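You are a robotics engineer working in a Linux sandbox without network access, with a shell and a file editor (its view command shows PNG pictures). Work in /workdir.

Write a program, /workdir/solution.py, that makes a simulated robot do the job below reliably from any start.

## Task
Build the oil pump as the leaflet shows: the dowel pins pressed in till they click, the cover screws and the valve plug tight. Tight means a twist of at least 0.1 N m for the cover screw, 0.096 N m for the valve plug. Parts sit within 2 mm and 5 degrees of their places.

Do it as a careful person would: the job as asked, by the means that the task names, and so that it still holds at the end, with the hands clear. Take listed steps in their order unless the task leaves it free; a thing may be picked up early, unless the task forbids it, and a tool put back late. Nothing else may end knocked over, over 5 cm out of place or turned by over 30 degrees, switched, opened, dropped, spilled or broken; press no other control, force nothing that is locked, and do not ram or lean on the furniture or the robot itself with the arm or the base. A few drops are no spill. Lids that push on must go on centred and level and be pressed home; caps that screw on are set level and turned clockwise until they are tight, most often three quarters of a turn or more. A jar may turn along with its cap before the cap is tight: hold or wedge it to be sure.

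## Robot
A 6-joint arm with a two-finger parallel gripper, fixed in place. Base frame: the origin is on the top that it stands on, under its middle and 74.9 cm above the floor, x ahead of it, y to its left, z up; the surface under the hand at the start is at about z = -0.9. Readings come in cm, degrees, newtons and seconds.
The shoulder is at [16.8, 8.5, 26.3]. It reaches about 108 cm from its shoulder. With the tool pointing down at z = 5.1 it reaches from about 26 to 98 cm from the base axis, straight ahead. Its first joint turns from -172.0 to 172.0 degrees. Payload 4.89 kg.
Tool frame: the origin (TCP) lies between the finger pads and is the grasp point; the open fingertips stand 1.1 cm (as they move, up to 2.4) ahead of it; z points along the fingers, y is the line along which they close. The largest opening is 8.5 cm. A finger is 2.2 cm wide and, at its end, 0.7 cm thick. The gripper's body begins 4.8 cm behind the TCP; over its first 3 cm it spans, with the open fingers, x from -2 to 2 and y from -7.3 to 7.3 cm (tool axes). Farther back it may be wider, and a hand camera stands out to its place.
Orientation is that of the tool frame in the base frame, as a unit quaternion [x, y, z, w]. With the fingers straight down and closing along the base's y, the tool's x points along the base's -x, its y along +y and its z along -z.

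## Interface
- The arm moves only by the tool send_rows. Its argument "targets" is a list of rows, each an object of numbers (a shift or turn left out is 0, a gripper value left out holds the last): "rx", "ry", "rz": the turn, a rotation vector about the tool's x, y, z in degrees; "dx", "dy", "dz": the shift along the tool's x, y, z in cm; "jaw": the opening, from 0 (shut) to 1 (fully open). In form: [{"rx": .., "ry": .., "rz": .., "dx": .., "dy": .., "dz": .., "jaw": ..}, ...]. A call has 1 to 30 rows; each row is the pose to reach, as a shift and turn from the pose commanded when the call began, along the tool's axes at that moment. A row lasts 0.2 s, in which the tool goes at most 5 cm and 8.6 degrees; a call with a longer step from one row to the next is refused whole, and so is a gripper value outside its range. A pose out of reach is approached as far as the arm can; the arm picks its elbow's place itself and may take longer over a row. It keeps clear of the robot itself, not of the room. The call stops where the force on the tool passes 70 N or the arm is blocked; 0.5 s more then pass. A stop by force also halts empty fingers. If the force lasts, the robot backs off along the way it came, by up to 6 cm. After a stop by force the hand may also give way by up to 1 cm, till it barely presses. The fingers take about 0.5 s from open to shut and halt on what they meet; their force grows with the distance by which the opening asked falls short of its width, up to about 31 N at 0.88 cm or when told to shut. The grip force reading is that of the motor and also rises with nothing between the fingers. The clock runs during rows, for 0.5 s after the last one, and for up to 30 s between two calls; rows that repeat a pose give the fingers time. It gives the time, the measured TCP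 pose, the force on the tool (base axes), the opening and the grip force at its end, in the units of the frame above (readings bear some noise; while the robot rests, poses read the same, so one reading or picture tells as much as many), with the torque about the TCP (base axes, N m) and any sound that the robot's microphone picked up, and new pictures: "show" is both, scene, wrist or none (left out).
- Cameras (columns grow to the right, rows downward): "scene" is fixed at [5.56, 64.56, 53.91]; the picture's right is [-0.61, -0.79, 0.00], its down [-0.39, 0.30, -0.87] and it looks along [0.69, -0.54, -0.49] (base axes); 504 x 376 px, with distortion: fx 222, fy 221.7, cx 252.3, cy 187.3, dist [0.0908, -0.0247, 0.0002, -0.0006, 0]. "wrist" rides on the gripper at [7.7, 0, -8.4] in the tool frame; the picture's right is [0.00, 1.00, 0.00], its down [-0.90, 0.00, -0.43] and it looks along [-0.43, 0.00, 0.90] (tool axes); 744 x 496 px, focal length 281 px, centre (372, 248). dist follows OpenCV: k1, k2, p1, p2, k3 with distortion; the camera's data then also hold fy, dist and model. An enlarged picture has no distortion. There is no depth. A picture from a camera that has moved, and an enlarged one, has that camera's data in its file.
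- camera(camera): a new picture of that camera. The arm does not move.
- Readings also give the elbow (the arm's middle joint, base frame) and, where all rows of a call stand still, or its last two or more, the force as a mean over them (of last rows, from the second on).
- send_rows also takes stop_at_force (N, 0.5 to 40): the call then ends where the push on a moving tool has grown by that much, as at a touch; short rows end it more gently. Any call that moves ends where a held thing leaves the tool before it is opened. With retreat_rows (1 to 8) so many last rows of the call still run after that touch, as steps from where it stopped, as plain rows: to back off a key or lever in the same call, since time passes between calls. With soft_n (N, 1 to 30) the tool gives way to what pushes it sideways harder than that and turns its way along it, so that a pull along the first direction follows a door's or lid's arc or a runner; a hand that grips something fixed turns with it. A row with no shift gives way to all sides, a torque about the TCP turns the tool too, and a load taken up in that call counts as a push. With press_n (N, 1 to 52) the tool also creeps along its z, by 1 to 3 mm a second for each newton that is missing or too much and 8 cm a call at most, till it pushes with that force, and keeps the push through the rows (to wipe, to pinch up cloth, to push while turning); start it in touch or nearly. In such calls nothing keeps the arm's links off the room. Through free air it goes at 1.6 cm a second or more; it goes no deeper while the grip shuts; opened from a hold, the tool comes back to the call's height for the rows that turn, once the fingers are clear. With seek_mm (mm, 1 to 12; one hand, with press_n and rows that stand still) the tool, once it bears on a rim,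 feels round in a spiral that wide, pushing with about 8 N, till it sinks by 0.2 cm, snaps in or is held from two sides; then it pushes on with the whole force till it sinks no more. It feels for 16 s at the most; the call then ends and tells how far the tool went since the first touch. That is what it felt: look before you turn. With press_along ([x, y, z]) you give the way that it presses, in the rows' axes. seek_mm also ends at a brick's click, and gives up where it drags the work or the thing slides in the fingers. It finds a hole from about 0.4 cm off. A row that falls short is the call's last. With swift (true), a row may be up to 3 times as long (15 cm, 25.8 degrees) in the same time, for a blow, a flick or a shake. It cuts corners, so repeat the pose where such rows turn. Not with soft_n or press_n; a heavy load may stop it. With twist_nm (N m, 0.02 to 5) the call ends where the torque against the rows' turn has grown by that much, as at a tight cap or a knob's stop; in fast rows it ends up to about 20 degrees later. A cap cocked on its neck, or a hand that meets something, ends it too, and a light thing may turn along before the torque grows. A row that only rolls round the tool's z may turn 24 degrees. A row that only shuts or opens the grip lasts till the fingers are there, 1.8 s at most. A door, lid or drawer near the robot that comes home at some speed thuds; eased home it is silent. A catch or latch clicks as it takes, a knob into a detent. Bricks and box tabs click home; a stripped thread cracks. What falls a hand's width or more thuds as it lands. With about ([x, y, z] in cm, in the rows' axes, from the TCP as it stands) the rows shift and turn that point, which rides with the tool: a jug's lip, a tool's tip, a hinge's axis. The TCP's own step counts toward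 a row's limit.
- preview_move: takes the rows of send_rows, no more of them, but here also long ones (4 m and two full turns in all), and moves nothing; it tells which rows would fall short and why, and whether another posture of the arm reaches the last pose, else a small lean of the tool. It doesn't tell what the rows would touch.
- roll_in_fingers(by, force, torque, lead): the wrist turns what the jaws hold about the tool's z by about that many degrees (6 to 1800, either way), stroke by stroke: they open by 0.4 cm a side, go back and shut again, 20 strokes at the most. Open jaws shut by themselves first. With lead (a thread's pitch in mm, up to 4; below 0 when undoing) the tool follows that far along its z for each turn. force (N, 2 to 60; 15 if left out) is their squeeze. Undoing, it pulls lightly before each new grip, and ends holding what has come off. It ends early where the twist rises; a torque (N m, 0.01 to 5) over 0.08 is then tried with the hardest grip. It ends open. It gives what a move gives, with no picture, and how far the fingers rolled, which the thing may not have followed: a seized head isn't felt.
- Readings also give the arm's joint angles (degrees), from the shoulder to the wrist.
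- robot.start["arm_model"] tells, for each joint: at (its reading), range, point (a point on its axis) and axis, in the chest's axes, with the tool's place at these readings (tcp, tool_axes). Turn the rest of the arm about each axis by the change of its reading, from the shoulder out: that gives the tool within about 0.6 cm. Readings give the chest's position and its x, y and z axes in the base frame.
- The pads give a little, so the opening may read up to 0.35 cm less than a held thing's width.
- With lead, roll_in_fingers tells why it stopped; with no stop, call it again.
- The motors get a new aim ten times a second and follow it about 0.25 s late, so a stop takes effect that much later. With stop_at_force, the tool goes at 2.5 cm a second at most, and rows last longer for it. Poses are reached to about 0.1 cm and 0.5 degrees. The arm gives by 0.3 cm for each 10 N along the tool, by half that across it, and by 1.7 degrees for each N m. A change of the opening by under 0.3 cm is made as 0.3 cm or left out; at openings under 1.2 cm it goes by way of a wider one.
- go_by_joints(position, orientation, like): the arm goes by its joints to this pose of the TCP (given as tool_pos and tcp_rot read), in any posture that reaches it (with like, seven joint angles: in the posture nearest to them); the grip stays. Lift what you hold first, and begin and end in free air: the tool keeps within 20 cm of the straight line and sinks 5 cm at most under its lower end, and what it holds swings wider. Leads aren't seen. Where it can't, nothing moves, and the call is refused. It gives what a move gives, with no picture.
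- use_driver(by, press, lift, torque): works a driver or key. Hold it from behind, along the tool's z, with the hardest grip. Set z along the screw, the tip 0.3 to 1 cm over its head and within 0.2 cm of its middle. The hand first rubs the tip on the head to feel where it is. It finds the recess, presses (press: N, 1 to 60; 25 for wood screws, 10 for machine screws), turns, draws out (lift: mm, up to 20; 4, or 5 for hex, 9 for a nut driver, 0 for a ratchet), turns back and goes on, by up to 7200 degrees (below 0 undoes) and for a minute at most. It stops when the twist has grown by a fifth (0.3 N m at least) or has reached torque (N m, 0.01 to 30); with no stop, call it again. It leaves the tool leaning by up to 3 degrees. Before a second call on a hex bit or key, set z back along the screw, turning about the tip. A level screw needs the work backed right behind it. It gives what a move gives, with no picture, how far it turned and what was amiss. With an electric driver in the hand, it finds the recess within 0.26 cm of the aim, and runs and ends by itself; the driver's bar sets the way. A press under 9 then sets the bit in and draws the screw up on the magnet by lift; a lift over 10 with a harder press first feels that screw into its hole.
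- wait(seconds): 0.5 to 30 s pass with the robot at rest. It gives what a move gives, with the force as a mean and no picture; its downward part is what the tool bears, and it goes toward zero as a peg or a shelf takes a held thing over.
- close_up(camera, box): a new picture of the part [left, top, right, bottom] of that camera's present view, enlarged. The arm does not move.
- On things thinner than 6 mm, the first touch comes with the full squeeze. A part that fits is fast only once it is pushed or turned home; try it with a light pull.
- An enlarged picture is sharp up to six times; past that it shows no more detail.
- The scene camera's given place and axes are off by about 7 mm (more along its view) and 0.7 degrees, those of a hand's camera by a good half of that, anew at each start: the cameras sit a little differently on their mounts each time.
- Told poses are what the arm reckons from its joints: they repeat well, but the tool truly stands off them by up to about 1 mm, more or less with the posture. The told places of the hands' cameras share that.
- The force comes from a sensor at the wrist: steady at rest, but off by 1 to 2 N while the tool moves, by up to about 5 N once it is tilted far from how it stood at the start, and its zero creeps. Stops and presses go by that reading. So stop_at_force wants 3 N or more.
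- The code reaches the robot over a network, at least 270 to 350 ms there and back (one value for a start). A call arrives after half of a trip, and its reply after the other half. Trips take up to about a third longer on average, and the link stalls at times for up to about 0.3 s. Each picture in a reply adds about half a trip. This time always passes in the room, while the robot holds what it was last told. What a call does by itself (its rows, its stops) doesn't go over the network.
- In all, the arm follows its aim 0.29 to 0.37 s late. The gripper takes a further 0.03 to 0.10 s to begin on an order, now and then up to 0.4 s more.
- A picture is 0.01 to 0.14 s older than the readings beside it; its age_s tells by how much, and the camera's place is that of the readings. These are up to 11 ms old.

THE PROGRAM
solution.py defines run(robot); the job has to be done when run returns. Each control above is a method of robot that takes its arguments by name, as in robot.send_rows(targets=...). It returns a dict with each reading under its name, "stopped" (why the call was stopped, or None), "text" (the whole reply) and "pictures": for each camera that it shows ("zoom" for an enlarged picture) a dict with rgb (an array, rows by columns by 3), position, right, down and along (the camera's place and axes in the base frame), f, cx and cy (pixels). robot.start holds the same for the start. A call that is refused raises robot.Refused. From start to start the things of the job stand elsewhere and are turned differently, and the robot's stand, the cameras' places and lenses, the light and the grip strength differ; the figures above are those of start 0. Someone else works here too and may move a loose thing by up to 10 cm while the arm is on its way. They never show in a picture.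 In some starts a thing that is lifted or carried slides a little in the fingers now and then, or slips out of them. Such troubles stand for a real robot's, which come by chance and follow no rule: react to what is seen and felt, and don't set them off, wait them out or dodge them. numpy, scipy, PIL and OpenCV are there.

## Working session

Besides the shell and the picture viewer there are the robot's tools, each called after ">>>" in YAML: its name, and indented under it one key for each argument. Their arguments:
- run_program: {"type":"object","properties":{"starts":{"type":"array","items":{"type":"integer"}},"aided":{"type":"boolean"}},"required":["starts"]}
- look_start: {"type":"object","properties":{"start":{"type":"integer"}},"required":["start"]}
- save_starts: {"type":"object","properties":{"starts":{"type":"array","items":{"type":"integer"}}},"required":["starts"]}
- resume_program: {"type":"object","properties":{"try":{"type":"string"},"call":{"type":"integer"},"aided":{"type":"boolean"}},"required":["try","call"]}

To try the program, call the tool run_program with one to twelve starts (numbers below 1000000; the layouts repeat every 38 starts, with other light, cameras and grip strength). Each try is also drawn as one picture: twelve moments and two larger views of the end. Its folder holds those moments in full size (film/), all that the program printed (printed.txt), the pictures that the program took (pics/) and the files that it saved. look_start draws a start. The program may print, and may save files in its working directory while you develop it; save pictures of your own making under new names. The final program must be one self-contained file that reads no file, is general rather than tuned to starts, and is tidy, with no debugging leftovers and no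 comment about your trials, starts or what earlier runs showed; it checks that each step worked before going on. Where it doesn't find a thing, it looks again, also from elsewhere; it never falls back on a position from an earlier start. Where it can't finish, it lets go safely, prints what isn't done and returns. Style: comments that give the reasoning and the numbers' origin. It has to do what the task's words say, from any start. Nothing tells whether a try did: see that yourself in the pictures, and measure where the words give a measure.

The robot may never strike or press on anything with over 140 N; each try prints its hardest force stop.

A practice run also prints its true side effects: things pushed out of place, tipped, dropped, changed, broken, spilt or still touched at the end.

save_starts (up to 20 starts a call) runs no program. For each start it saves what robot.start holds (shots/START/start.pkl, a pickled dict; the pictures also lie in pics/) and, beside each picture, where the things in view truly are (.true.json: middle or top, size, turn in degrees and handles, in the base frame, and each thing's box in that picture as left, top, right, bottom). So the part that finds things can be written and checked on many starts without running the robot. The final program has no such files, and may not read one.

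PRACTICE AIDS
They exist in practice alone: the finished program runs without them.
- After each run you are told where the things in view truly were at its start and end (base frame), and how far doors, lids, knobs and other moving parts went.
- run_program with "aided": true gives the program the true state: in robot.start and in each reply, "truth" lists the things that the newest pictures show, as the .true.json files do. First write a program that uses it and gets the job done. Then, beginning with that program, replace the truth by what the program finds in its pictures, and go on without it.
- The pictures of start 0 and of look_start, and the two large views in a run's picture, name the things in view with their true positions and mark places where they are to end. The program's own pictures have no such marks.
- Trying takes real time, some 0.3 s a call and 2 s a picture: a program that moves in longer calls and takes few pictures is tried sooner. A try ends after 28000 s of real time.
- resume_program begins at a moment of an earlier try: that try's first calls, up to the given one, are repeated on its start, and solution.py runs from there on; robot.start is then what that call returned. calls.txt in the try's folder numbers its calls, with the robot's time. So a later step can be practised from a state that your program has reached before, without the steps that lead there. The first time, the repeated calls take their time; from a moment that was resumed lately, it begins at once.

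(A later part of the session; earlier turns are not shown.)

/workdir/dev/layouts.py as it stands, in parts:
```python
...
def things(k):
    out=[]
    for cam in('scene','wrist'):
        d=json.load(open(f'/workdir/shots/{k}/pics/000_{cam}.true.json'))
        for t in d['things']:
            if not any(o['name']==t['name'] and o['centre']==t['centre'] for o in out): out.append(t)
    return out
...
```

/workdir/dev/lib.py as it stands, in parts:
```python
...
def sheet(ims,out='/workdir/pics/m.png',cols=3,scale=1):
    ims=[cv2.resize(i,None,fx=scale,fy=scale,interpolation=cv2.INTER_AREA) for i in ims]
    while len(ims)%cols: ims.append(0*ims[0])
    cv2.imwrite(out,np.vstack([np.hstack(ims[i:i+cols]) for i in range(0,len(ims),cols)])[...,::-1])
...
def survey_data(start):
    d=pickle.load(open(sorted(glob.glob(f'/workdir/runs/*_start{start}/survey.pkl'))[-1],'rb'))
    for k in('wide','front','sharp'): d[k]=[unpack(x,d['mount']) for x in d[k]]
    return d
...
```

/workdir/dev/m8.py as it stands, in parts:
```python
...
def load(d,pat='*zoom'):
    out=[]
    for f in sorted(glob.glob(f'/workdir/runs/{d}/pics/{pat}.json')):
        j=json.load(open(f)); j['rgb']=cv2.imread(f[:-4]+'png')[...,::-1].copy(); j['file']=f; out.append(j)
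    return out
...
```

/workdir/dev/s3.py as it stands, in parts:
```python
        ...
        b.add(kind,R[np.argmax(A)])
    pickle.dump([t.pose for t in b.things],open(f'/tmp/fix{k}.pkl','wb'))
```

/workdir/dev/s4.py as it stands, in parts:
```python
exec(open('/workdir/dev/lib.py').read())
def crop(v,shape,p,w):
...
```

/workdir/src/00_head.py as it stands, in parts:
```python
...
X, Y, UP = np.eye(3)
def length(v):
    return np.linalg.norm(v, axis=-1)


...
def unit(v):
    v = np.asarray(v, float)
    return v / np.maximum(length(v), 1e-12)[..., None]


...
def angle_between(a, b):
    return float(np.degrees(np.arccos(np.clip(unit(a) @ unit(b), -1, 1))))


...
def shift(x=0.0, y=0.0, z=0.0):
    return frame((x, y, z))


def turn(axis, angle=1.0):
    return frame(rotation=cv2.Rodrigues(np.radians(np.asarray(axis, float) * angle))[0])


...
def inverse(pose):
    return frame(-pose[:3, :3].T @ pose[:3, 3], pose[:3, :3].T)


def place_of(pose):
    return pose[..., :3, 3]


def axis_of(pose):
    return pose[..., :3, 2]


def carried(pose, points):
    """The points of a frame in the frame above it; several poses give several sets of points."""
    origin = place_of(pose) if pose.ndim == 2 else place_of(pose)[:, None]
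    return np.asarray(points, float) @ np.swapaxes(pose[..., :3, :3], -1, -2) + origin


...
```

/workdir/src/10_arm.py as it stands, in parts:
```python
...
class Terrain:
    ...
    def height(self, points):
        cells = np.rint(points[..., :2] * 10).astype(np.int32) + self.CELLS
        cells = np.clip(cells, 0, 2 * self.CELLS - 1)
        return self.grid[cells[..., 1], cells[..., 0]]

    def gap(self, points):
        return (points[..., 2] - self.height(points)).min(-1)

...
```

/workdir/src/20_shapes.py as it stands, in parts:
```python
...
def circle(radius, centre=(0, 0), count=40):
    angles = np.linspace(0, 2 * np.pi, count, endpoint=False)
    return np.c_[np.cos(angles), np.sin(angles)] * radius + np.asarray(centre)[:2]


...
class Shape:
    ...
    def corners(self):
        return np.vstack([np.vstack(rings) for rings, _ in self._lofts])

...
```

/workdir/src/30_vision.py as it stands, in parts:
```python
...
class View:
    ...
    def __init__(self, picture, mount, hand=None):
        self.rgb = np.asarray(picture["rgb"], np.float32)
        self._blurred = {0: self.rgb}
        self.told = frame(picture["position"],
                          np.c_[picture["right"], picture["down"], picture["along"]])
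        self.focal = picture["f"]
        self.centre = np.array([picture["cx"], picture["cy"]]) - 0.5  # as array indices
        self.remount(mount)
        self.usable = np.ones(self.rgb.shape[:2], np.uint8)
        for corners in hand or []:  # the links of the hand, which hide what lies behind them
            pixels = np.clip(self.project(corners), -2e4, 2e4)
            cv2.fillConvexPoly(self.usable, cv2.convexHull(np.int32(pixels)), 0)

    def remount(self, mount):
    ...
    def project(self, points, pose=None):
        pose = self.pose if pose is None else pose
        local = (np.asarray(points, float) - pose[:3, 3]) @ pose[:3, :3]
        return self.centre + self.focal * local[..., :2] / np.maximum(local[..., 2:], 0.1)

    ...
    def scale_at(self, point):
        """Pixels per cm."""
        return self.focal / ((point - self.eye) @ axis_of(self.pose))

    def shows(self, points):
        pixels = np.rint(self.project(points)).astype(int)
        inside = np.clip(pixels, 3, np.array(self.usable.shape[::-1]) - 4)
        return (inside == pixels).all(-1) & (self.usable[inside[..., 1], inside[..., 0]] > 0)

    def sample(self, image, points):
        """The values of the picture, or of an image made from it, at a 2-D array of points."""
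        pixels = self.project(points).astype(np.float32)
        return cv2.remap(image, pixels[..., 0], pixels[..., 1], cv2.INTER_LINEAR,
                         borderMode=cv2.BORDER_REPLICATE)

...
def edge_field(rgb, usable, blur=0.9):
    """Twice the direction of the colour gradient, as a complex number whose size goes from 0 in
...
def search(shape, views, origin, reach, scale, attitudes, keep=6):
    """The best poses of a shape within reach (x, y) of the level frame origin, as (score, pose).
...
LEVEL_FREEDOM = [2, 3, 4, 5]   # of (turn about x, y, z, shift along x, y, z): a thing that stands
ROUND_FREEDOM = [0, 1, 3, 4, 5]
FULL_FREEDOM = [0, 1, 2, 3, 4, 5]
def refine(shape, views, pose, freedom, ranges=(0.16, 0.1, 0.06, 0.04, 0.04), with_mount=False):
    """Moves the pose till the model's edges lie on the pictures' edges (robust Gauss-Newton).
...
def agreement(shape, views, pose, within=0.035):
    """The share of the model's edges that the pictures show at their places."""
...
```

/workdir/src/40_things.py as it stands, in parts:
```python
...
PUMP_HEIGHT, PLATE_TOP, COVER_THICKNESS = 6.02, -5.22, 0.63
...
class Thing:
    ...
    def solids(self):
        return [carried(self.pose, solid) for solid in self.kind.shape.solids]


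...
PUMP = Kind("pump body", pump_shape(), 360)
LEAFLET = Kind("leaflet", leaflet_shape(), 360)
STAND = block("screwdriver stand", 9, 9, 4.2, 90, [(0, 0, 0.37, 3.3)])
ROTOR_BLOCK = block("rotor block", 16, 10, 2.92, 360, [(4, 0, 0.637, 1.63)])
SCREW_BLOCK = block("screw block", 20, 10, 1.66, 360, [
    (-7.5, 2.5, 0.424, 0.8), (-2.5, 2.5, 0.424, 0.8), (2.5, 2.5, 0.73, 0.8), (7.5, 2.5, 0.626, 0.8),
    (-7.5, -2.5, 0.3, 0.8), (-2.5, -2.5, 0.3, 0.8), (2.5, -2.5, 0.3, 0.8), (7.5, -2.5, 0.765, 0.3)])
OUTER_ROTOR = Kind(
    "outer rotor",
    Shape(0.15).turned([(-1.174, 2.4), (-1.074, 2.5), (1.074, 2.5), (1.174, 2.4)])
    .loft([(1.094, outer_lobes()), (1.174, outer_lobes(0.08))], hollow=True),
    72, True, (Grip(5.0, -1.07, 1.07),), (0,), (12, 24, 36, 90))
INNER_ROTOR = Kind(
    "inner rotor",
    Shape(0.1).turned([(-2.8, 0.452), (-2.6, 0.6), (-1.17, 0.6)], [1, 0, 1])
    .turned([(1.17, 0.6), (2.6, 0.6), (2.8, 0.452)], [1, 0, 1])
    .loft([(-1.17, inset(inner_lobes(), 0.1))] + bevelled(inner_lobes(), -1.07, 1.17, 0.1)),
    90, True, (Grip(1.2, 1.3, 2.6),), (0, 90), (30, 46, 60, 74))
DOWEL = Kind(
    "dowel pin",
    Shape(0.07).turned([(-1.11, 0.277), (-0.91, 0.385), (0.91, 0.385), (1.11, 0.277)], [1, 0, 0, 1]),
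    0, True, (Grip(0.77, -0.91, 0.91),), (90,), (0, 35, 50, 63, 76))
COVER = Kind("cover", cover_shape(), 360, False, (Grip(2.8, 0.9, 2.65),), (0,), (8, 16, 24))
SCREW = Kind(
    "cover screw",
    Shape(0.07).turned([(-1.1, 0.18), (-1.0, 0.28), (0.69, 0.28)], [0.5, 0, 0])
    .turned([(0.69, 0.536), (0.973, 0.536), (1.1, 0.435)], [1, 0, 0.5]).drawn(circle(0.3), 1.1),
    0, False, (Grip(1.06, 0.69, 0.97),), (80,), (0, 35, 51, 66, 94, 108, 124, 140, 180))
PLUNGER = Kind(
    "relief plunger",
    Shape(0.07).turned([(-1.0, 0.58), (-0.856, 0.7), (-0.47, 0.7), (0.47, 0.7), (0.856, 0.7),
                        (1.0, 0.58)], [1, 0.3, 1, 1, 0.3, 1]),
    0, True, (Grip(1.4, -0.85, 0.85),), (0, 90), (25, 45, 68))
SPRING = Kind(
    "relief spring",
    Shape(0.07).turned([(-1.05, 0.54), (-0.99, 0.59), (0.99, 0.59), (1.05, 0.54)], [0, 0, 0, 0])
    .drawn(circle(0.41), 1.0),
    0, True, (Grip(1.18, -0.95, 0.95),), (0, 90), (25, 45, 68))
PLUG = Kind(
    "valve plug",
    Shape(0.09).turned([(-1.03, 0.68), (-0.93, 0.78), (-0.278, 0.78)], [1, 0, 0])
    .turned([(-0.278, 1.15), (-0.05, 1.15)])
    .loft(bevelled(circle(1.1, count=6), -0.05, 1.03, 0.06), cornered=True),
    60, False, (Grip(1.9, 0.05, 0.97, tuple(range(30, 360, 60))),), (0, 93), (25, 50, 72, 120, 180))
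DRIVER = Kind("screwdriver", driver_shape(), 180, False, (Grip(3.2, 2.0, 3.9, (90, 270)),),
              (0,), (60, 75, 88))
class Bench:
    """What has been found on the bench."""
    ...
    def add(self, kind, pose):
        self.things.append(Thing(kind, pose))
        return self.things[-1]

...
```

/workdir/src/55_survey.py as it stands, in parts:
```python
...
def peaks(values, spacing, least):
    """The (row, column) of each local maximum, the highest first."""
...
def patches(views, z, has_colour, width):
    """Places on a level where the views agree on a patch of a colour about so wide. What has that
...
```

View /workdir/pics/m.png

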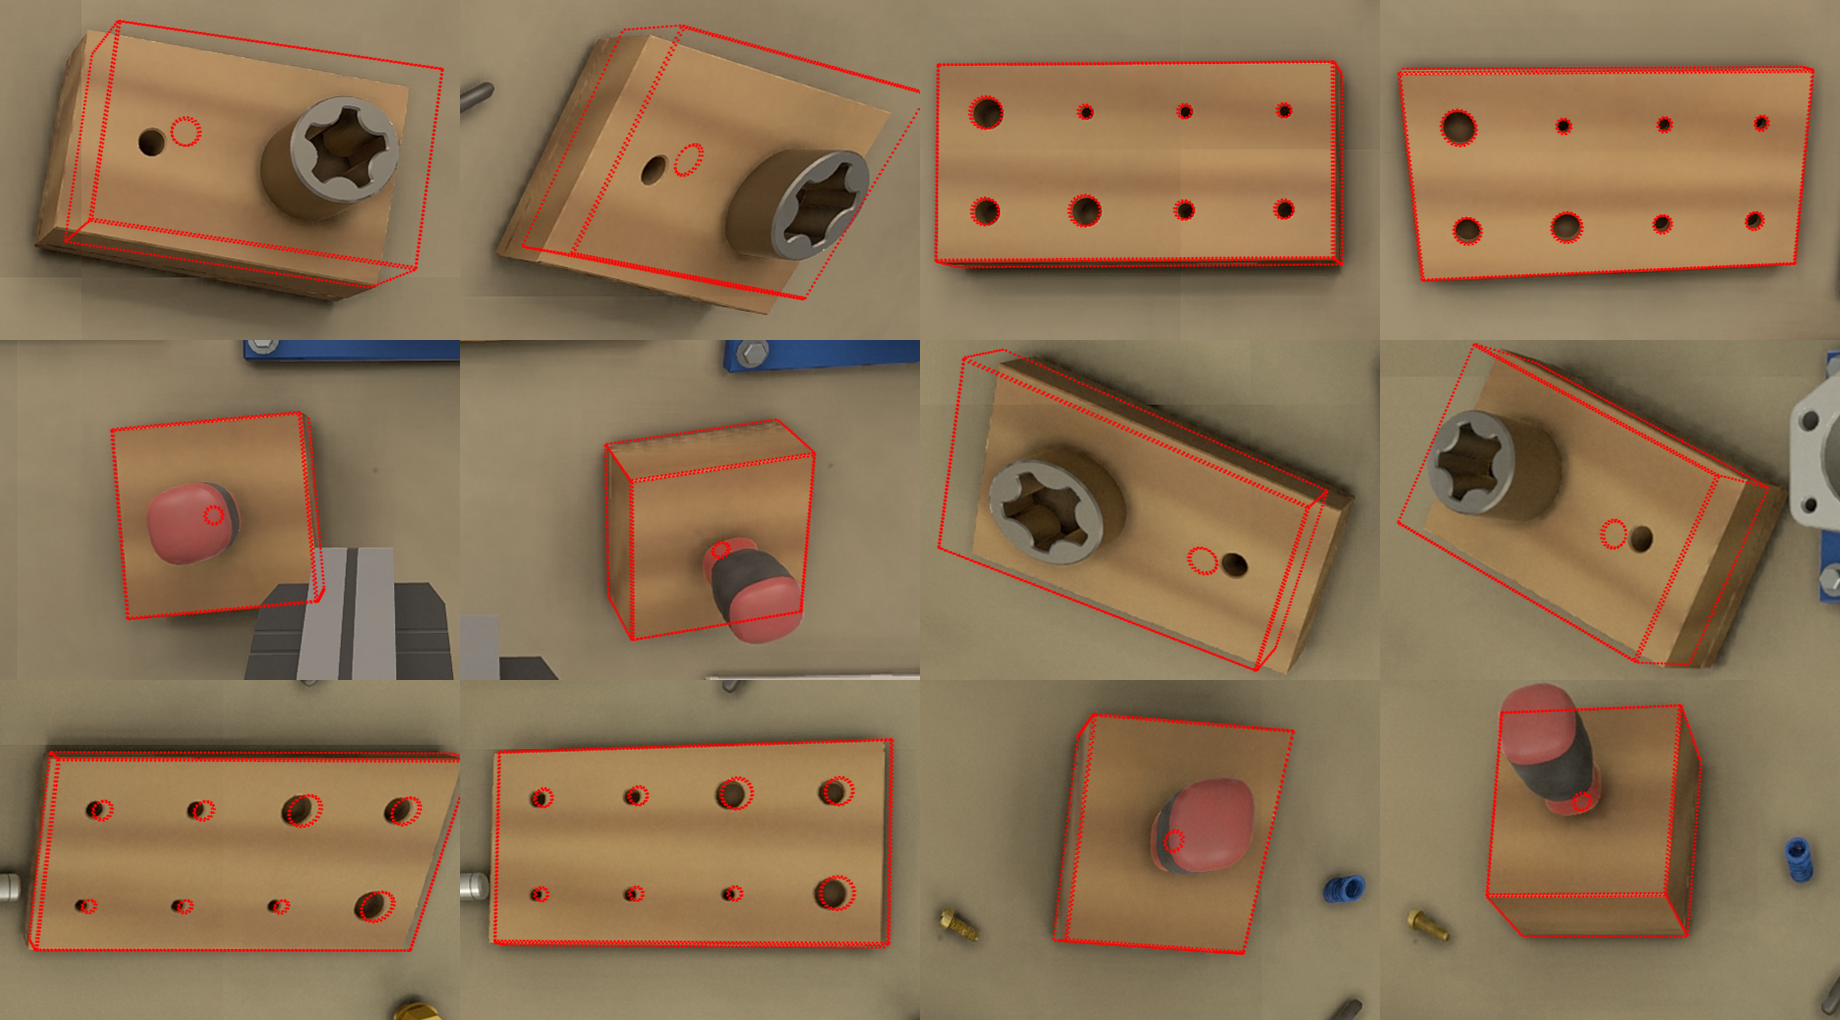

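```bash
cd /workdir && cat > src/52_match.py <<'E'
# ------------------------------------------------------------------------------------------------
# Recognising things
# ------------------------------------------------------------------------------------------------

def search_scale(kind):
    """Pixels per cm at which a kind is searched for."""
    return float(np.clip(17 / kind.shape.size, 4.5, 15))


@functools.lru_cache(maxsize=None)
def attitudes_of(kind, tilts):
    """Rotations that cover these tilts in steps of three pixels, each with the height at which the
    thing's origin then is over what it rests on."""
    def angles(span, radius):
        return np.linspace(0, span, max(1, round(np.radians(span) * radius * search_scale(kind) / 3)),
                           endpoint=False)

    girth = length(kind.shape.corners[:, :2]).max()
    rotations = [turn(UP, yaw) @ turn(Y, tilt) @ turn(UP, spin)
                 for tilt in tilts for spin in angles(kind.period, girth * (0.6 if tilt % 180 else 1))
                 for yaw in angles(0 if tilt % 180 == 0 else 180 if kind.flips and tilt == 90 else 360,
                                   kind.shape.size)]
    return [(rotation, -carried(rotation, kind.shape.corners)[:, 2].min()) for rotation in rotations]


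def freedom_of(kind):
    return LEVEL_FREEDOM if not kind.grips else FULL_FREEDOM if kind.period else ROUND_FREEDOM


def best_fit(kind, views, spot, reach, grounds, tilts=None, least=0.0):
    """The (agreement, pose) of a kind that rests on one of these heights within reach of the spot.
    What scores under least in the coarse search is not looked at closely."""
    attitudes = attitudes_of(kind, tilts or kind.tilts)
    middle = np.mean(grounds) + np.mean([height for _, height in attitudes])
    attitudes = [(rotation, np.add(grounds, height - middle)) for rotation, height in attitudes]
    scale = search_scale(kind)
    found = search(kind.shape, views, shift(spot[0], spot[1], middle), reach, scale, attitudes, keep=4)
    fits = [(0.0, found[0][1])]
    for score, pose in found:
        if score > max(least, 0.85 * found[0][0]):
            pose = refine(kind.shape, views, pose, freedom_of(kind), np.geomspace(2 / scale, 0.04, 5))
            fits.append((agreement(kind.shape, views, pose), pose))
    best_fit.score=found[0][0]
    return max(fits, key=lambda fit: fit[0])


def in_sight(view, points, terrain):
    """Which of the points the picture shows, with nothing known in between."""
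    ways = unit(view.eye - points)
    seen = view.shows(points)
    for along in np.geomspace(0.25, 30, 18):
        ahead = points + along * ways
        seen &= ahead[..., 2] > terrain.height(ahead)
    return seen


def views_on(views, spot, terrain, count=4):
    """The views that show a spot best: unhindered, large and from different directions."""
    around = spot + np.c_[np.vstack([circle(0.3, count=4), circle(0.7, count=8)]), np.zeros(12)]
    around = around[around[:, 2] > terrain.height(around)] if terrain.gap(spot[None]) > 0 else spot[None]
    shares = np.array([in_sight(view, np.vstack([around, spot]), terrain).mean() for view in views])
    merits = {view: 2 * share + 0.4 * np.log(view.scale_at(spot))
              for view, share in zip(views, shares) if share > 0.6 * shares.max()}
    chosen = []
    while merits and len(chosen) < count:
        chosen.append(max(merits, key=lambda view: merits[view] + min(
            [angle_between(view.eye - spot, other.eye - spot) for other in chosen] + [45]) / 60))
        del merits[chosen[-1]]
    return chosen


def strange_spots(views, bench, centre, reach):
    """Places within reach (x, y) of a level frame where the views show edges of all directions that
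    belong to no known thing, the most striking first."""
    terrain = bench.terrain(0)
    xs, ys = np.meshgrid(*(np.arange(-r, r, 0.25) for r in reach))
    points = carried(centre, np.dstack([xs, ys, 0 * xs]))
    points[..., 2] = terrain.height(points) + 0.6
    total = count = 0
    for view in views:
        scale = view.focal / (view.eye[2] - bench.floor)
        known = np.zeros(view.usable.shape, np.uint8)
        for thing in bench.things:
            edges = carried(thing.pose, thing.kind.shape.edges(thing.pose, view.eye)[0])
            for pixel in view.project(edges[view.shows(edges)]):
                cv2.circle(known, np.rint(pixel).astype(int), round(0.2 * scale), 1, -1)
        field = edge_field(view.rgb, view.usable > known, max(0.9, scale / 25))
        size, real, imaginary = cv2.split(cv2.blur(cv2.blur(np.float32(np.dstack(
            [np.abs(field), field.real, field.imag])), (round(1.3 * scale),) * 2), (round(scale),) * 2))
        seen = in_sight(view, points, terrain)
        total += seen * np.sqrt(view.sample(size - np.hypot(real, imaginary), points).clip(0))
        count += seen
    score = ndimage.gaussian_filter(total / (count + 0.5), 1)
    strange_spots.score=score
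    return [(score[spot],points[spot]) for spot in peaks(score, 11, 0.2)]


E
cat >> dev/lib.py <<'E'
def crop(v,shape,p,w,size=(460,340)):
    im=(255*(v.rgb/255.)**.75).astype(np.uint8); c=v.project(place_of(p)); s=size[0]/(w*v.scale_at(place_of(p)))
    M=np.array([[s,0,size[0]/2-s*c[0]],[0,s,size[1]/2-s*c[1]]]); im=cv2.warpAffine(im,M,size,flags=cv2.INTER_CUBIC)
    if shape:
        for u in v.project(carried(p,shape.edges(p,v.eye)[0]))@M[:,:2].T+M[:,2]: cv2.circle(im,(int(u[0]*16),int(u[1]*16)),10,(255,0,0),-1,cv2.LINE_AA,4)
    return im
E
cat > dev/s5.py <<'E'
exec(open('/workdir/dev/lib.py').read())
def is_red(rgb):
    r,g,b=np.moveaxis(rgb,-1,0); return (r>1.8*g+6)&(g<1.45*b+10)
ims=[]
for k in map(int,sys.argv[1:]):
    d=survey_data(k); V=d['sharp']; P=d['pump']; b=Bench(); b.add(PUMP,P); b.add(LEAFLET,d['leaflet']); b.floor=P[2,3]-PUMP_HEIGHT; b.unseen=0
    O=P@shift(5,0,-PUMP_HEIGHT); t=time.time()
    sp=patches(V,O[2,3]+9.5,is_red,3)
    for kind in (ROTOR_BLOCK,SCREW_BLOCK,STAND):
        spot=sp[0] if kind is STAND else place_of(search(kind.shape,V,O,(45,25),2,[(turn(UP,y),[0.]) for y in np.arange(0,180,5)],1)[0][1])
        a,p=best_fit(kind,V,spot,3,[b.floor]); b.add(kind,p); print(k,kind.name,round(a,2),place_of(inverse(P)@p),round(time.time()-t,1))
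    a,p=best_fit(DRIVER,V,place_of(p),1,[b.floor+.89]); b.add(DRIVER,p); print('driver',a,place_of(inverse(P)@p),axis_of(p))
    S=strange_spots(V,b,O,(50,32)); print(len(S),np.array([s for s,_ in S]),round(time.time()-t,1))
    pickle.dump([t.pose for t in b.things],open(f'/tmp/fix{k}.pkl','wb'))
    ims.append(cv2.applyColorMap(np.uint8(np.clip(strange_spots.score[::-1]*450,0,255)),cv2.COLORMAP_INFERNO)[...,::-1])
sheet(ims,cols=3,scale=1.5)
E
python3 dev/s5.py 58 43 39 51 75 40
```

```text
58 rotor block 0.59 [-21.07  -6.82  -6.11] 1.8
58 screw block 0.67 [25.33 -1.02 -5.96] 2.7
58 screwdriver stand 0.56 [12.58 14.27 -6.03] 2.9
driver 0.7093727267371319 [12.58 14.27 -0.38] [ 0. -0.  1.]
65 [0.72 0.71 0.67 0.65 0.65 0.64 0.57 0.57 0.56 0.56 0.56 0.56 0.56 0.54 0.54 0.52 0.5  0.49 0.49 0.47 0.47 0.47 0.47 0.46 0.43 0.42 0.41 0.38 0.38 0.33 0.33 0.32 0.31
 0.3  0.3  0.29 0.27 0.27 0.26 0.26 0.26 0.25 0.24 0.23 0.23 0.23 0.23 0.23 0.23 0.22 0.22 0.22 0.22 0.22 0.22 0.22 0.22 0.22 0.22 0.21 0.21 0.21 0.2  0.2  0.2 ] 5.4
43 rotor block 0.62 [-18.73  -1.46  -6.12] 1.5
43 screw block 0.69 [25.33 -1.02 -5.92] 2.5
43 screwdriver stand 0.54 [15.98 16.36 -6.01] 2.7
driver 0.6776117413295959 [15.95 16.36 -0.39] [-0.    0.01  1.  ]
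65 [0.69 0.67 0.65 0.64 0.63 0.58 0.58 0.57 0.56 0.56 0.55 0.55 0.55 0.54 0.54 0.54 0.53 0.52 0.52 0.52 0.5  0.49 0.47 0.45 0.44 0.42 0.42 0.4  0.4  0.32 0.31 0.31 0.3
 0.26 0.25 0.25 0.25 0.25 0.24 0.24 0.24 0.24 0.24 0.24 0.23 0.23 0.23 0.23 0.23 0.23 0.23 0.22 0.22 0.22 0.22 0.22 0.21 0.21 0.21 0.21 0.21 0.21 0.21 0.21 0.2 ] 5.4
39 rotor block 0.64 [-21.61  -3.76  -6.06] 1.3
39 screw block 0.7 [25.35 -0.98 -5.88] 2.3
39 screwdriver stand 0.61 [16.22 13.85 -5.92] 2.4
driver 0.6571229595720013 [16.22 13.86 -0.3 ] [0. 0. 1.]
73 [0.69 0.63 0.59 0.57 0.56 0.56 0.56 0.56 0.56 0.55 0.55 0.55 0.54 0.54 0.53 0.52 0.52 0.52 0.52 0.51 0.5  0.49 0.48 0.47 0.43 0.4  0.39 0.39 0.37 0.36 0.33 0.31 0.3
 0.29 0.28 0.26 0.26 0.26 0.25 0.24 0.24 0.24 0.24 0.24 0.24 0.23 0.23 0.23 0.23 0.23 0.23 0.23 0.23 0.22 0.22 0.22 0.22 0.22 0.21 0.21 0.21 0.21 0.21 0.21 0.21 0.21
 0.21 0.21 0.2  0.2  0.2  0.2  0.2 ] 4.7
51 rotor block 0.48 [-20.37  -2.32  -6.04] 1.3
51 screw block 0.51 [25.3  -1.09 -5.92] 2.3
51 screwdriver stand 0.4 [12.99 18.66 -6.03] 2.6
driver 0.492229005453505 [12.98 18.9  -0.41] [-0.    0.01  1.  ]
250 [0.64 0.64 0.59 0.56 0.56 0.56 0.56 0.55 0.54 0.54 0.53 0.53 0.53 0.53 0.53 0.53 0.51 0.51 0.5  0.48 0.47 0.47 0.46 0.45 0.44 0.43 0.43 0.43 0.42 0.42 0.41 0.39 0.38
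 0.36 0.34 0.33 0.33 0.32 0.32 0.32 0.32 0.31 0.31 0.3  0.3  0.3  0.3  0.3  0.3  0.3  0.29 0.29 0.29 0.29 0.29 0.29 0.29 0.29 0.29 0.28 0.28 0.28 0.28 0.28 0.28 0.28
 0.28 0.28 0.28 0.27 0.27 0.27 0.27 0.27 0.27 0.27 0.27 0.27 0.26 0.26 0.26 0.26 0.26 0.26 0.26 0.26 0.25 0.25 0.25 0.25 0.25 0.25 0.24 0.24 0.24 0.24 0.24 0.24 0.24
 0.24 0.24 0.24 0.24 0.24 0.24 0.24 0.24 0.24 0.24 0.24 0.24 0.24 0.24 0.23 0.23 0.23 0.23 0.23 0.23 0.23 0.23 0.23 0.23 0.23 0.23 0.23 0.23 0.23 0.23 0.23 0.23 0.23
 0.23 0.23 0.23 0.23 0.23 0.23 0.23 0.23 0.23 0.23 0.23 0.23 0.23 0.23 0.23 0.22 0.22 0.22 0.22 0.22 0.22 0.22 0.22 0.22 0.22 0.22 0.22 0.22 0.22 0.22 0.22 0.22 0.22
 0.22 0.22 0.22 0.22 0.22 0.22 0.22 0.22 0.22 0.22 0.22 0.22 0.22 0.22 0.22 0.22 0.22 0.22 0.22 0.22 0.22 0.22 0.22 0.22 0.22 0.21 0.21 0.21 0.21 0.21 0.21 0.21 0.21
 0.21 0.21 0.21 0.21 0.21 0.21 0.21 0.21 0.21 0.21 0.21 0.21 0.21 0.21 0.21 0.21 0.21 0.21 0.21 0.21 0.21 0.21 0.21 0.21 0.21 0.21 0.21 0.21 0.21 0.21 0.21 0.21 0.21
 0.21 0.21 0.21 0.21 0.21 0.21 0.21 0.21 0.21 0.21 0.21 0.21 0.2  0.2  0.2  0.2  0.2  0.2  0.2 ] 5.2
75 rotor block 0.44 [-20.72   0.85  -6.02] 1.3
75 screw block 0.49 [25.15 -1.05 -6.16] 2.2
75 screwdriver stand 0.36 [17.93 14.53 -6.26] 2.4
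driver 0.3673428815083015 [17.98 14.52 -0.67] [-0.01  0.01  1.  ]
75 [0.66 0.63 0.59 0.59 0.58 0.58 0.56 0.56 0.56 0.56 0.55 0.55 0.53 0.53 0.53 0.53 0.49 0.48 0.48 0.45 0.42 0.41 0.38 0.37 0.36 0.34 0.34 0.34 0.33 0.32 0.3  0.29 0.29
 0.28 0.28 0.27 0.27 0.27 0.26 0.26 0.26 0.26 0.26 0.25 0.25 0.24 0.24 0.24 0.24 0.24 0.24 0.23 0.23 0.23 0.23 0.23 0.23 0.23 0.23 0.23 0.22 0.22 0.22 0.22 0.21 0.21
 0.21 0.21 0.21 0.21 0.21 0.21 0.2  0.2  0.2 ] 4.8
40 rotor block 0.63 [-20.4   -8.76  -5.98] 1.3
40 screw block 0.62 [25.2  -1.03 -6.02] 2.1
40 screwdriver stand 0.56 [14.95 17.1  -6.04] 2.3
driver 0.6490058162340133 [14.96 17.14 -0.48] [ 0.   -0.01  1.  ]
68 [0.7  0.66 0.65 0.61 0.6  0.58 0.58 0.58 0.57 0.57 0.57 0.56 0.55 0.55 0.55 0.54 0.53 0.52 0.5  0.5  0.48 0.43 0.43 0.37 0.34 0.33 0.32 0.32 0.32 0.3  0.3  0.3  0.29
 0.28 0.28 0.25 0.25 0.25 0.25 0.25 0.25 0.25 0.25 0.25 0.24 0.24 0.23 0.23 0.23 0.23 0.23 0.22 0.22 0.22 0.22 0.22 0.22 0.21 0.21 0.21 0.21 0.21 0.21 0.21 0.2  0.2
 0.2  0.2 ] 4.8
```

View /workdir/pics/m.png

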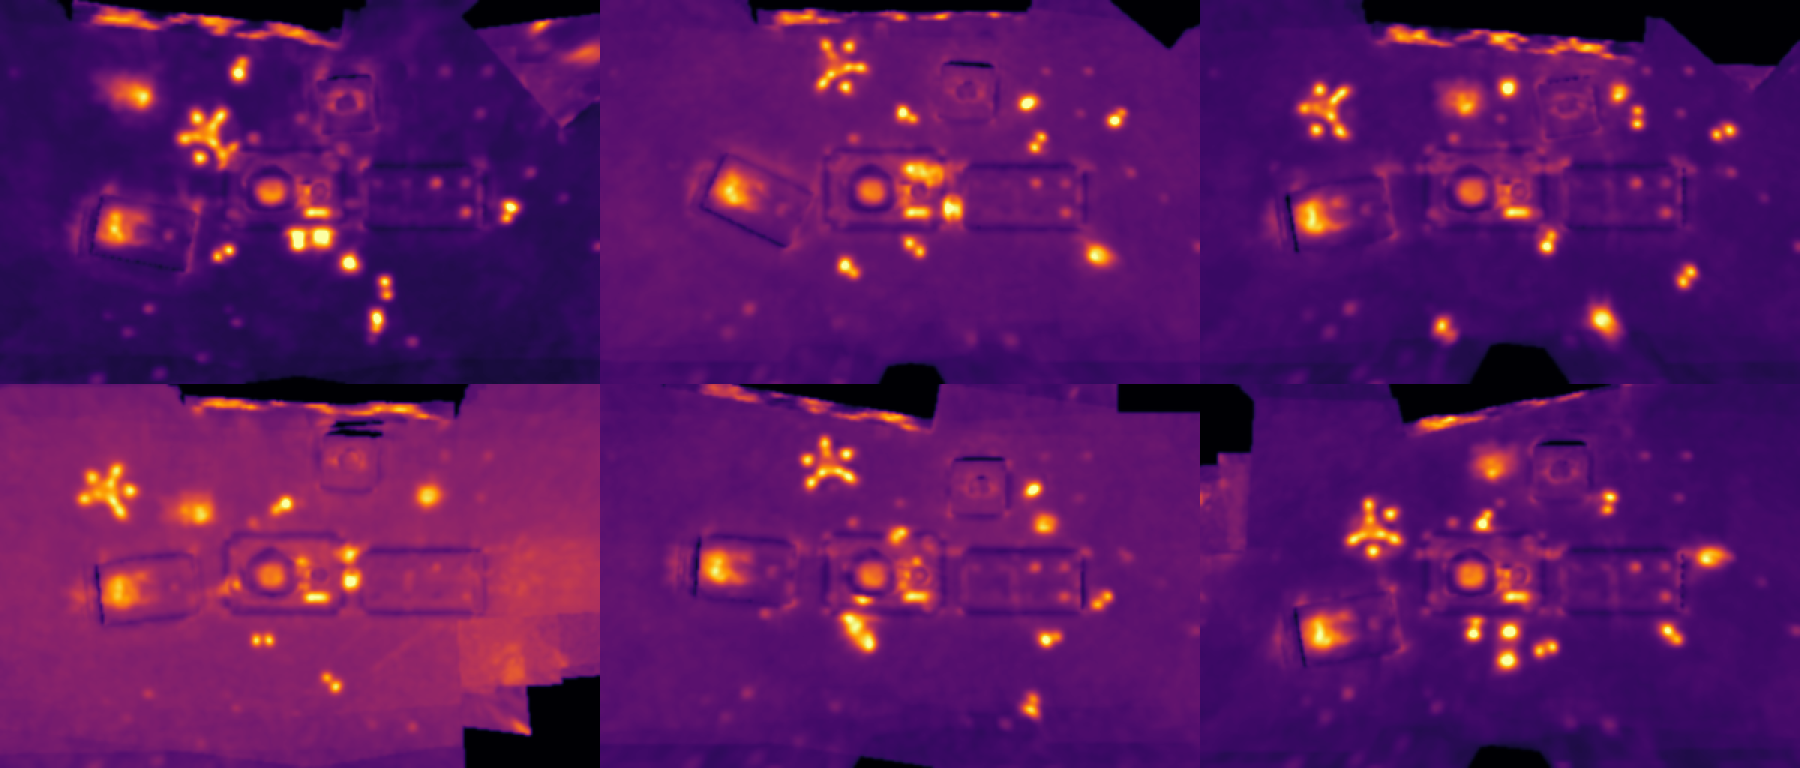

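```bash
cd /workdir && python3 - <<'E'
s=open('src/52_match.py').read()
s=s.replace('''        field = edge_field(view.rgb, view.usable > known''','''            if thing.kind is LEAFLET or (thing.kind.grips and not thing.fitted):
                for solid in thing.solids():
                    view.paint(known, solid, 1)
        field = edge_field(view.rgb, view.usable > known''')
s=s.replace('''    score = ndimage.gaussian_filter(total / (count + 0.5), 1)
''','''    score = ndimage.gaussian_filter(total / (count + 0.5), 1) ** 2
    score -= np.median(score[count > 0])  # what the camera's grain gives everywhere
''').replace('peaks(score, 11, 0.2)','peaks(score, 13, 0.05)')
s+='''def tint_of(views, pose):
    """How much bluer than red the middle of a thing is, as a logarithm."""
    points = carried(pose, np.outer(np.linspace(-0.6, 0.8, 15), UP))[None]
    red, _, blue = np.median(np.vstack([view.sample(view.rgb, points)[0] for view in views]), 0) + 5
    return np.log(blue / red)


'''
open('src/52_match.py','w').write(s)
s=open('src/30_vision.py').read()
s=s.replace('''            pixels = np.clip(self.project(corners), -2e4, 2e4)
            cv2.fillConvexPoly(self.usable, cv2.convexHull(np.int32(pixels)), 0)
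''','''            self.paint(self.usable, corners, 0)

    def paint(self, mask, solid, value):
        pixels = np.clip(self.project(solid), -2e4, 2e4)
        cv2.fillConvexPoly(mask, cv2.convexHull(np.int32(pixels)), value)
''')
open('src/30_vision.py','w').write(s)
E
cat > dev/s6.py <<'E'
exec(open('/workdir/dev/lib.py').read())
ims=[]
for k in map(int,sys.argv[1:]):
    d=survey_data(k); V=d['sharp']; P=d['pump']; b=Bench(); b.floor=P[2,3]-PUMP_HEIGHT; b.unseen=0
    for kind,p in zip((PUMP,LEAFLET,ROTOR_BLOCK,SCREW_BLOCK,STAND,DRIVER),pickle.load(open(f'/tmp/fix{k}.pkl','rb'))): b.add(kind,p)
    O=P@shift(5,0,-PUMP_HEIGHT); t=time.time(); r,_,bl=np.median(V[4].rgb[::9,::9],(0,1))+5; t0=np.log(bl/r)
    S=strange_spots(V,b,O,(50,32)); T=b.terrain(0)
    print('==',k,len(S))
    for sc,s in S:
        if any(length((s-place_of(th.pose))[:2])<th.kind.shape.size+.4 for th in b.things[6:]): continue
        W=views_on(V,s,T); g=np.unique(T.height(s+np.c_[circle(1,count=12),np.zeros(12)]).round(1)); g=g[g<s[2]+.5]
        if len(W)<2: print('few'); continue
        R=[]
        for kind in(COVER,OUTER_ROTOR,INNER_ROTOR,PLUG,PLUNGER,SPRING,DOWEL,SCREW):
            a,p=best_fit(kind,W,s,kind.shape.size+.2,g,least=.25); R.append((a,best_fit.score,kind,p))
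        R.sort(key=lambda r:-r[0]-r[1])
        print(f'{sc:.2f}',carried(inverse(P),s).round(0),' | '.join(f'{r[2].name[-7:]} {r[0]:.2f} {r[1]:.2f}' for r in R[:3]),f'tint {tint_of(W,R[0][3])-t0:.2f}')
        if R[0][0]>.42: b.add(R[0][2],R[0][3])
    print(round(time.time()-t))
E
(python3 dev/s6.py 51 > /tmp/a.txt &  python3 dev/s6.py 75 > /tmp/b.txt; wait); cat /tmp/a.txt /tmp/b.txt
```

```text
== 51 29
0.37 [13. -1. -5.]  spring 0.45 0.49 | plunger 0.39 0.34 | wel pin 0.38 0.31 tint 1.19
0.37 [ 2. 12. -5.] r screw 0.35 0.44 |  spring 0.35 0.41 | wel pin 0.37 0.39 tint -0.88
0.30 [ 7. -4. -5.] wel pin 0.41 0.44 | r screw 0.43 0.35 |  spring 0.38 0.31 tint 0.59
0.27 [-26.  12.  -5.] cover 0.50 0.59 | r screw 0.25 0.27 | r rotor 0.20 0.27 tint 0.21
0.27 [13.  3. -5.] r screw 0.36 0.38 |  spring 0.34 0.29 | wel pin 0.24 0.31 tint -0.71
0.24 [ 11. -19.  -5.] wel pin 0.37 0.39 | r screw 0.40 0.35 |  spring 0.33 0.37 tint -0.35
0.24 [ -0. -11.  -5.] wel pin 0.43 0.54 |  spring 0.40 0.55 | r screw 0.33 0.43 tint 0.08
0.24 [26. 13. -5.] ve plug 0.54 0.58 |  spring 0.30 0.28 | plunger 0.26 0.27 tint -1.00
0.23 [-12.  10.  -5.] r rotor 0.47 0.37 | ve plug 0.00 0.24 |  spring 0.00 0.23 tint 0.09
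0.21 [-25.  -2.  -3.] r rotor 0.54 0.63 |  spring 0.32 0.25 | cover 0.20 0.33 tint -0.45
0.17 [ 5.  2. -5.] plunger 0.48 0.58 |  spring 0.53 0.51 | wel pin 0.41 0.30 tint 0.30
0.14 [-6. -2. -5.] wel pin 0.53 0.52 |  spring 0.39 0.43 | r screw 0.32 0.35 tint 0.22
0.13 [ 1. -0.  1.] cover 0.41 0.49 | r rotor 0.21 0.27 | r rotor 0.19 0.28 tint 0.24
few
0.08 [ 41. -16.   5.] r rotor 0.00 0.16 | cover 0.00 0.15 | r rotor 0.00 0.14 tint 0.44
0.07 [-12.  28.  -5.] wel pin 0.45 0.36 |  spring 0.42 0.35 | r screw 0.36 0.34 tint 0.21
0.07 [ 40. -12.   5.]  spring 0.00 0.20 | wel pin 0.00 0.18 | r rotor 0.00 0.18 tint 0.42
0.06 [ 38. -14.   5.]  spring 0.00 0.19 | r rotor 0.00 0.17 | wel pin 0.00 0.16 tint 0.40
0.06 [-3.  9. -5.] cover 0.00 0.23 | r rotor 0.00 0.20 |  spring 0.00 0.19 tint 0.80
0.06 [-32.  -4.  -5.] cover 0.16 0.25 | r rotor 0.00 0.20 | r screw 0.00 0.17 tint -0.23
0.06 [42. -2. -5.] wel pin 0.00 0.15 |  spring 0.00 0.14 | r rotor 0.00 0.14 tint 0.15
0.05 [ 49. -15.   5.]  spring 0.37 0.33 | wel pin 0.34 0.34 | r screw 0.24 0.26 tint 0.33
20
== 75 27
0.41 [27. 14. -5.]  spring 0.57 0.62 | plunger 0.32 0.52 | r screw 0.25 0.31 tint 1.41
0.37 [ 29. -11.  -5.] wel pin 0.29 0.42 | r screw 0.31 0.40 |  spring 0.35 0.36 tint -0.41
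0.33 [ -0. -11.  -5.] r rotor 0.36 0.41 | wel pin 0.35 0.38 |  spring 0.32 0.38 tint 0.15
0.32 [-4. -7. -5.]  spring 0.36 0.39 | r rotor 0.35 0.38 | wel pin 0.25 0.38 tint 0.29
0.32 [-4. 16. -5.] cover 0.49 0.58 |  spring 0.32 0.37 | wel pin 0.32 0.36 tint 0.26
0.29 [ 7. -4. -5.] wel pin 0.29 0.44 | r screw 0.33 0.30 |  spring 0.26 0.31 tint 0.49
0.29 [-26.   1.  -2.] r rotor 0.50 0.69 | cover 0.20 0.36 |  spring 0.27 0.27 tint -0.37
0.28 [-2. -4. -5.]  spring 0.42 0.51 | plunger 0.35 0.51 | ve plug 0.28 0.36 tint 0.29
0.26 [ 5.  7. -5.] r screw 0.29 0.39 | wel pin 0.31 0.35 |  spring 0.26 0.36 tint -0.44
0.25 [29.  8. -5.] ve plug 0.49 0.58 |  spring 0.25 0.30 | wel pin 0.26 0.28 tint -1.01
0.25 [ 27. -23.  -5.] r screw 0.42 0.38 | wel pin 0.31 0.37 |  spring 0.30 0.32 tint -0.42
0.22 [39. -4. -5.] wel pin 0.37 0.36 |  spring 0.26 0.35 | r screw 0.30 0.30 tint 0.08
0.21 [38. -5. -5.] wel pin 0.37 0.35 |  spring 0.27 0.34 | r screw 0.28 0.31 tint 0.08
0.18 [ 8.  2. -5.] wel pin 0.40 0.42 | r screw 0.34 0.32 |  spring 0.29 0.34 tint 0.23
0.16 [ 6.  0. -2.] r screw 0.32 0.33 |  spring 0.26 0.30 | ve plug 0.24 0.29 tint 0.45
0.15 [-0. -0.  1.] cover 0.43 0.54 | r rotor 0.18 0.31 | wel pin 0.19 0.26 tint 0.16
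0.09 [27.  1. -4.]  spring 0.00 0.25 | cover 0.00 0.23 | plunger 0.00 0.20 tint -0.44
0.08 [32. -4. -4.]  spring 0.27 0.26 | cover 0.00 0.24 | r screw 0.00 0.22 tint -0.37
0.06 [-3.  9. -5.] cover 0.12 0.25 | r screw 0.00 0.23 | r rotor 0.00 0.21 tint 0.76
0.06 [10.  5. -5.]  spring 0.29 0.35 | plunger 0.27 0.32 | r screw 0.25 0.30 tint 0.35
0.06 [-17.  -6.  -5.] r rotor 0.20 0.26 | wel pin 0.00 0.24 | cover 0.00 0.23 tint -0.35
0.05 [32.  1. -4.]  spring 0.33 0.27 | cover 0.00 0.23 | plunger 0.00 0.22 tint -0.50
24
```

```bash
cd /workdir && cat > dev/s7.py <<'E'
exec(open('/workdir/dev/lib.py').read())
def is_red(rgb):
    r,g,b=np.moveaxis(rgb,-1,0); return (r>1.8*g+6)&(g<1.45*b+10)
ims=[]
for k in (58,43,39,51,75,40):
    d=survey_data(k); V=d['sharp']+d['wide']+d['front']; P=d['pump']
    for z in(9.5,13): print(k,z,[(s[:2],carried(inverse(P),s)[:2].round(0)) for s in patches(V,P[2,3]-6+z,is_red,3)],'base',carried(inverse(P),(0,0,0)))
    ims+=[np.uint8(d['front'][0].rgb)]
sheet(ims,scale=.7)
E
python3 dev/s7.py
```

```text
58 9.5 [(array([ 66.5, -77. ]), array([-47.,  45.])), (array([ 42.5, -14.5]), array([12., 14.])), (array([ 67. , -65.5]), array([-40.,  36.])), (array([-6. , 40.5]), array([85.,  6.])), (array([-7.5, 42. ]), array([87.,  5.])), (array([-9.5, 43.5]), array([90.,  6.])), (array([ 63.5, -66. ]), array([-38.,  39.])), (array([ 70.5, -68. ]), array([-44.,  36.]))] base [53.66 31.8  -6.04]
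58 13 [(array([ 67., -71.]), array([-44.,  40.])), (array([ 1., 35.]), array([76.,  5.])), (array([-0.5, 36.5]), array([78.,  5.])), (array([-2. , 37.5]), array([80.,  5.])), (array([ 61.5, -60. ]), array([-32.,  36.])), (array([ 70., -63.]), array([-41.,  32.])), (array([ 65., -59.]), array([-34.,  33.])), (array([ 43., -13.]), array([13., 13.]))] base [53.66 31.8  -6.04]
43 9.5 [(array([45., -9.]), array([16., 16.])), (array([ 61.5, -74.5]), array([-45.,  45.])), (array([ 7.5, 60.5]), array([94.,  1.])), (array([ 61.5, -64.5]), array([-37.,  39.])), (array([ 65.5, -64.5]), array([-40.,  36.])), (array([ 59., -71.]), array([-41.,  45.]))] base [51.5  45.48 -5.72]
43 13 [(array([ 64., -69.]), array([-42.,  40.])), (array([10.5, 58. ]), array([90.,  1.])), (array([ 61., -58.]), array([-32.,  35.])), (array([ 64.5, -58. ]), array([-34.,  32.])), (array([ 58. , -67.5]), array([-37.,  43.])), (array([45.5, -8.5]), array([16., 16.]))] base [51.5  45.48 -5.72]
39 9.5 [(array([ 58.5, -75.5]), array([-46.,  44.])), (array([39.5, -9. ]), array([16., 14.])), (array([ 60. , -65.5]), array([-40.,  36.])), (array([ 0.5, 49. ]), array([86.,  5.])), (array([-1.5, 51.5]), array([89.,  5.])), (array([-3., 53.]), array([91.,  5.])), (array([-4.5, 54.5]), array([93.,  5.])), (array([ 57., -65.]), array([-37.,  38.]))] base [49.17 37.81 -5.87]
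39 13 [(array([ 58. , -71.5]), array([-43.,  42.])), (array([ 4.5, 45.5]), array([80.,  4.])), (array([ 6.5, 43. ]), array([77.,  4.])), (array([ 56., -59.]), array([-32.,  35.])), (array([ 59. , -58.5]), array([-34.,  32.])), (array([41., -8.]), array([16., 12.]))] base [49.17 37.81 -5.87]
51 9.5 [(array([ 93.5, -65.5]), array([-47.,  41.])), (array([ 34.5, -40. ]), array([13., 19.])), (array([ 86. , -59.5]), array([-40.,  35.])), (array([ 83., -62.]), array([-37.,  38.])), (array([ 89.5, -58. ]), array([-43.,  34.])), (array([ 88., -55.]), array([-41.,  31.]))] base [ 49.75 -18.95  -5.85]
51 13 [(array([ 89. , -60.5]), array([-43.,  36.])), (array([ 86.5, -53. ]), array([-40.,  29.])), (array([ 77.5, -58. ]), array([-31.,  34.])), (array([ 84.5, -55. ]), array([-38.,  31.])), (array([ 35.5, -38.5]), array([12., 17.]))] base [ 49.75 -18.95  -5.85]
75 9.5 [(array([ 31., -36.]), array([18., 14.])), (array([42.5, 46. ]), array([99.,  2.])), (array([37., 52.]), array([105.,   8.])), (array([38.5, 52.5]), array([106.,   6.])), (array([40., 53.]), array([106.,   5.])), (array([37., 54.]), array([107.,   8.])), (array([38.5, 54.5]), array([108.,   6.])), (array([40., 55.]), array([108.,   5.]))] base [53.81 45.15 -5.23]
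75 13 [(array([38., 48.]), array([101.,   7.])), (array([40., 48.]), array([101.,   5.])), (array([38.5, 49.5]), array([103.,   6.])), (array([40., 50.]), array([103.,   5.])), (array([38., 51.]), array([104.,   7.])), (array([39.5, 51.5]), array([105.,   5.])), (array([38., 53.]), array([106.,   7.])), (array([43. , 39.5]), array([93.,  2.])), (array([ 32., -35.]), array([19., 13.])), (array([ 32.5, -39. ]), array([15., 13.]))] base [53.81 45.15 -5.23]
40 9.5 [(array([69.5,  4. ]), array([15., 17.])), (array([ 5. , 26.5]), array([-48.,  44.])), (array([16. , 22.5]), array([-38.,  39.]))] base [-54.82  17.59  -5.58]
40 13 [(array([11.5, 23. ]), array([-42.,  40.])), (array([22. , 18.5]), array([-32.,  35.]))] base [-54.82  17.59  -5.58]
```

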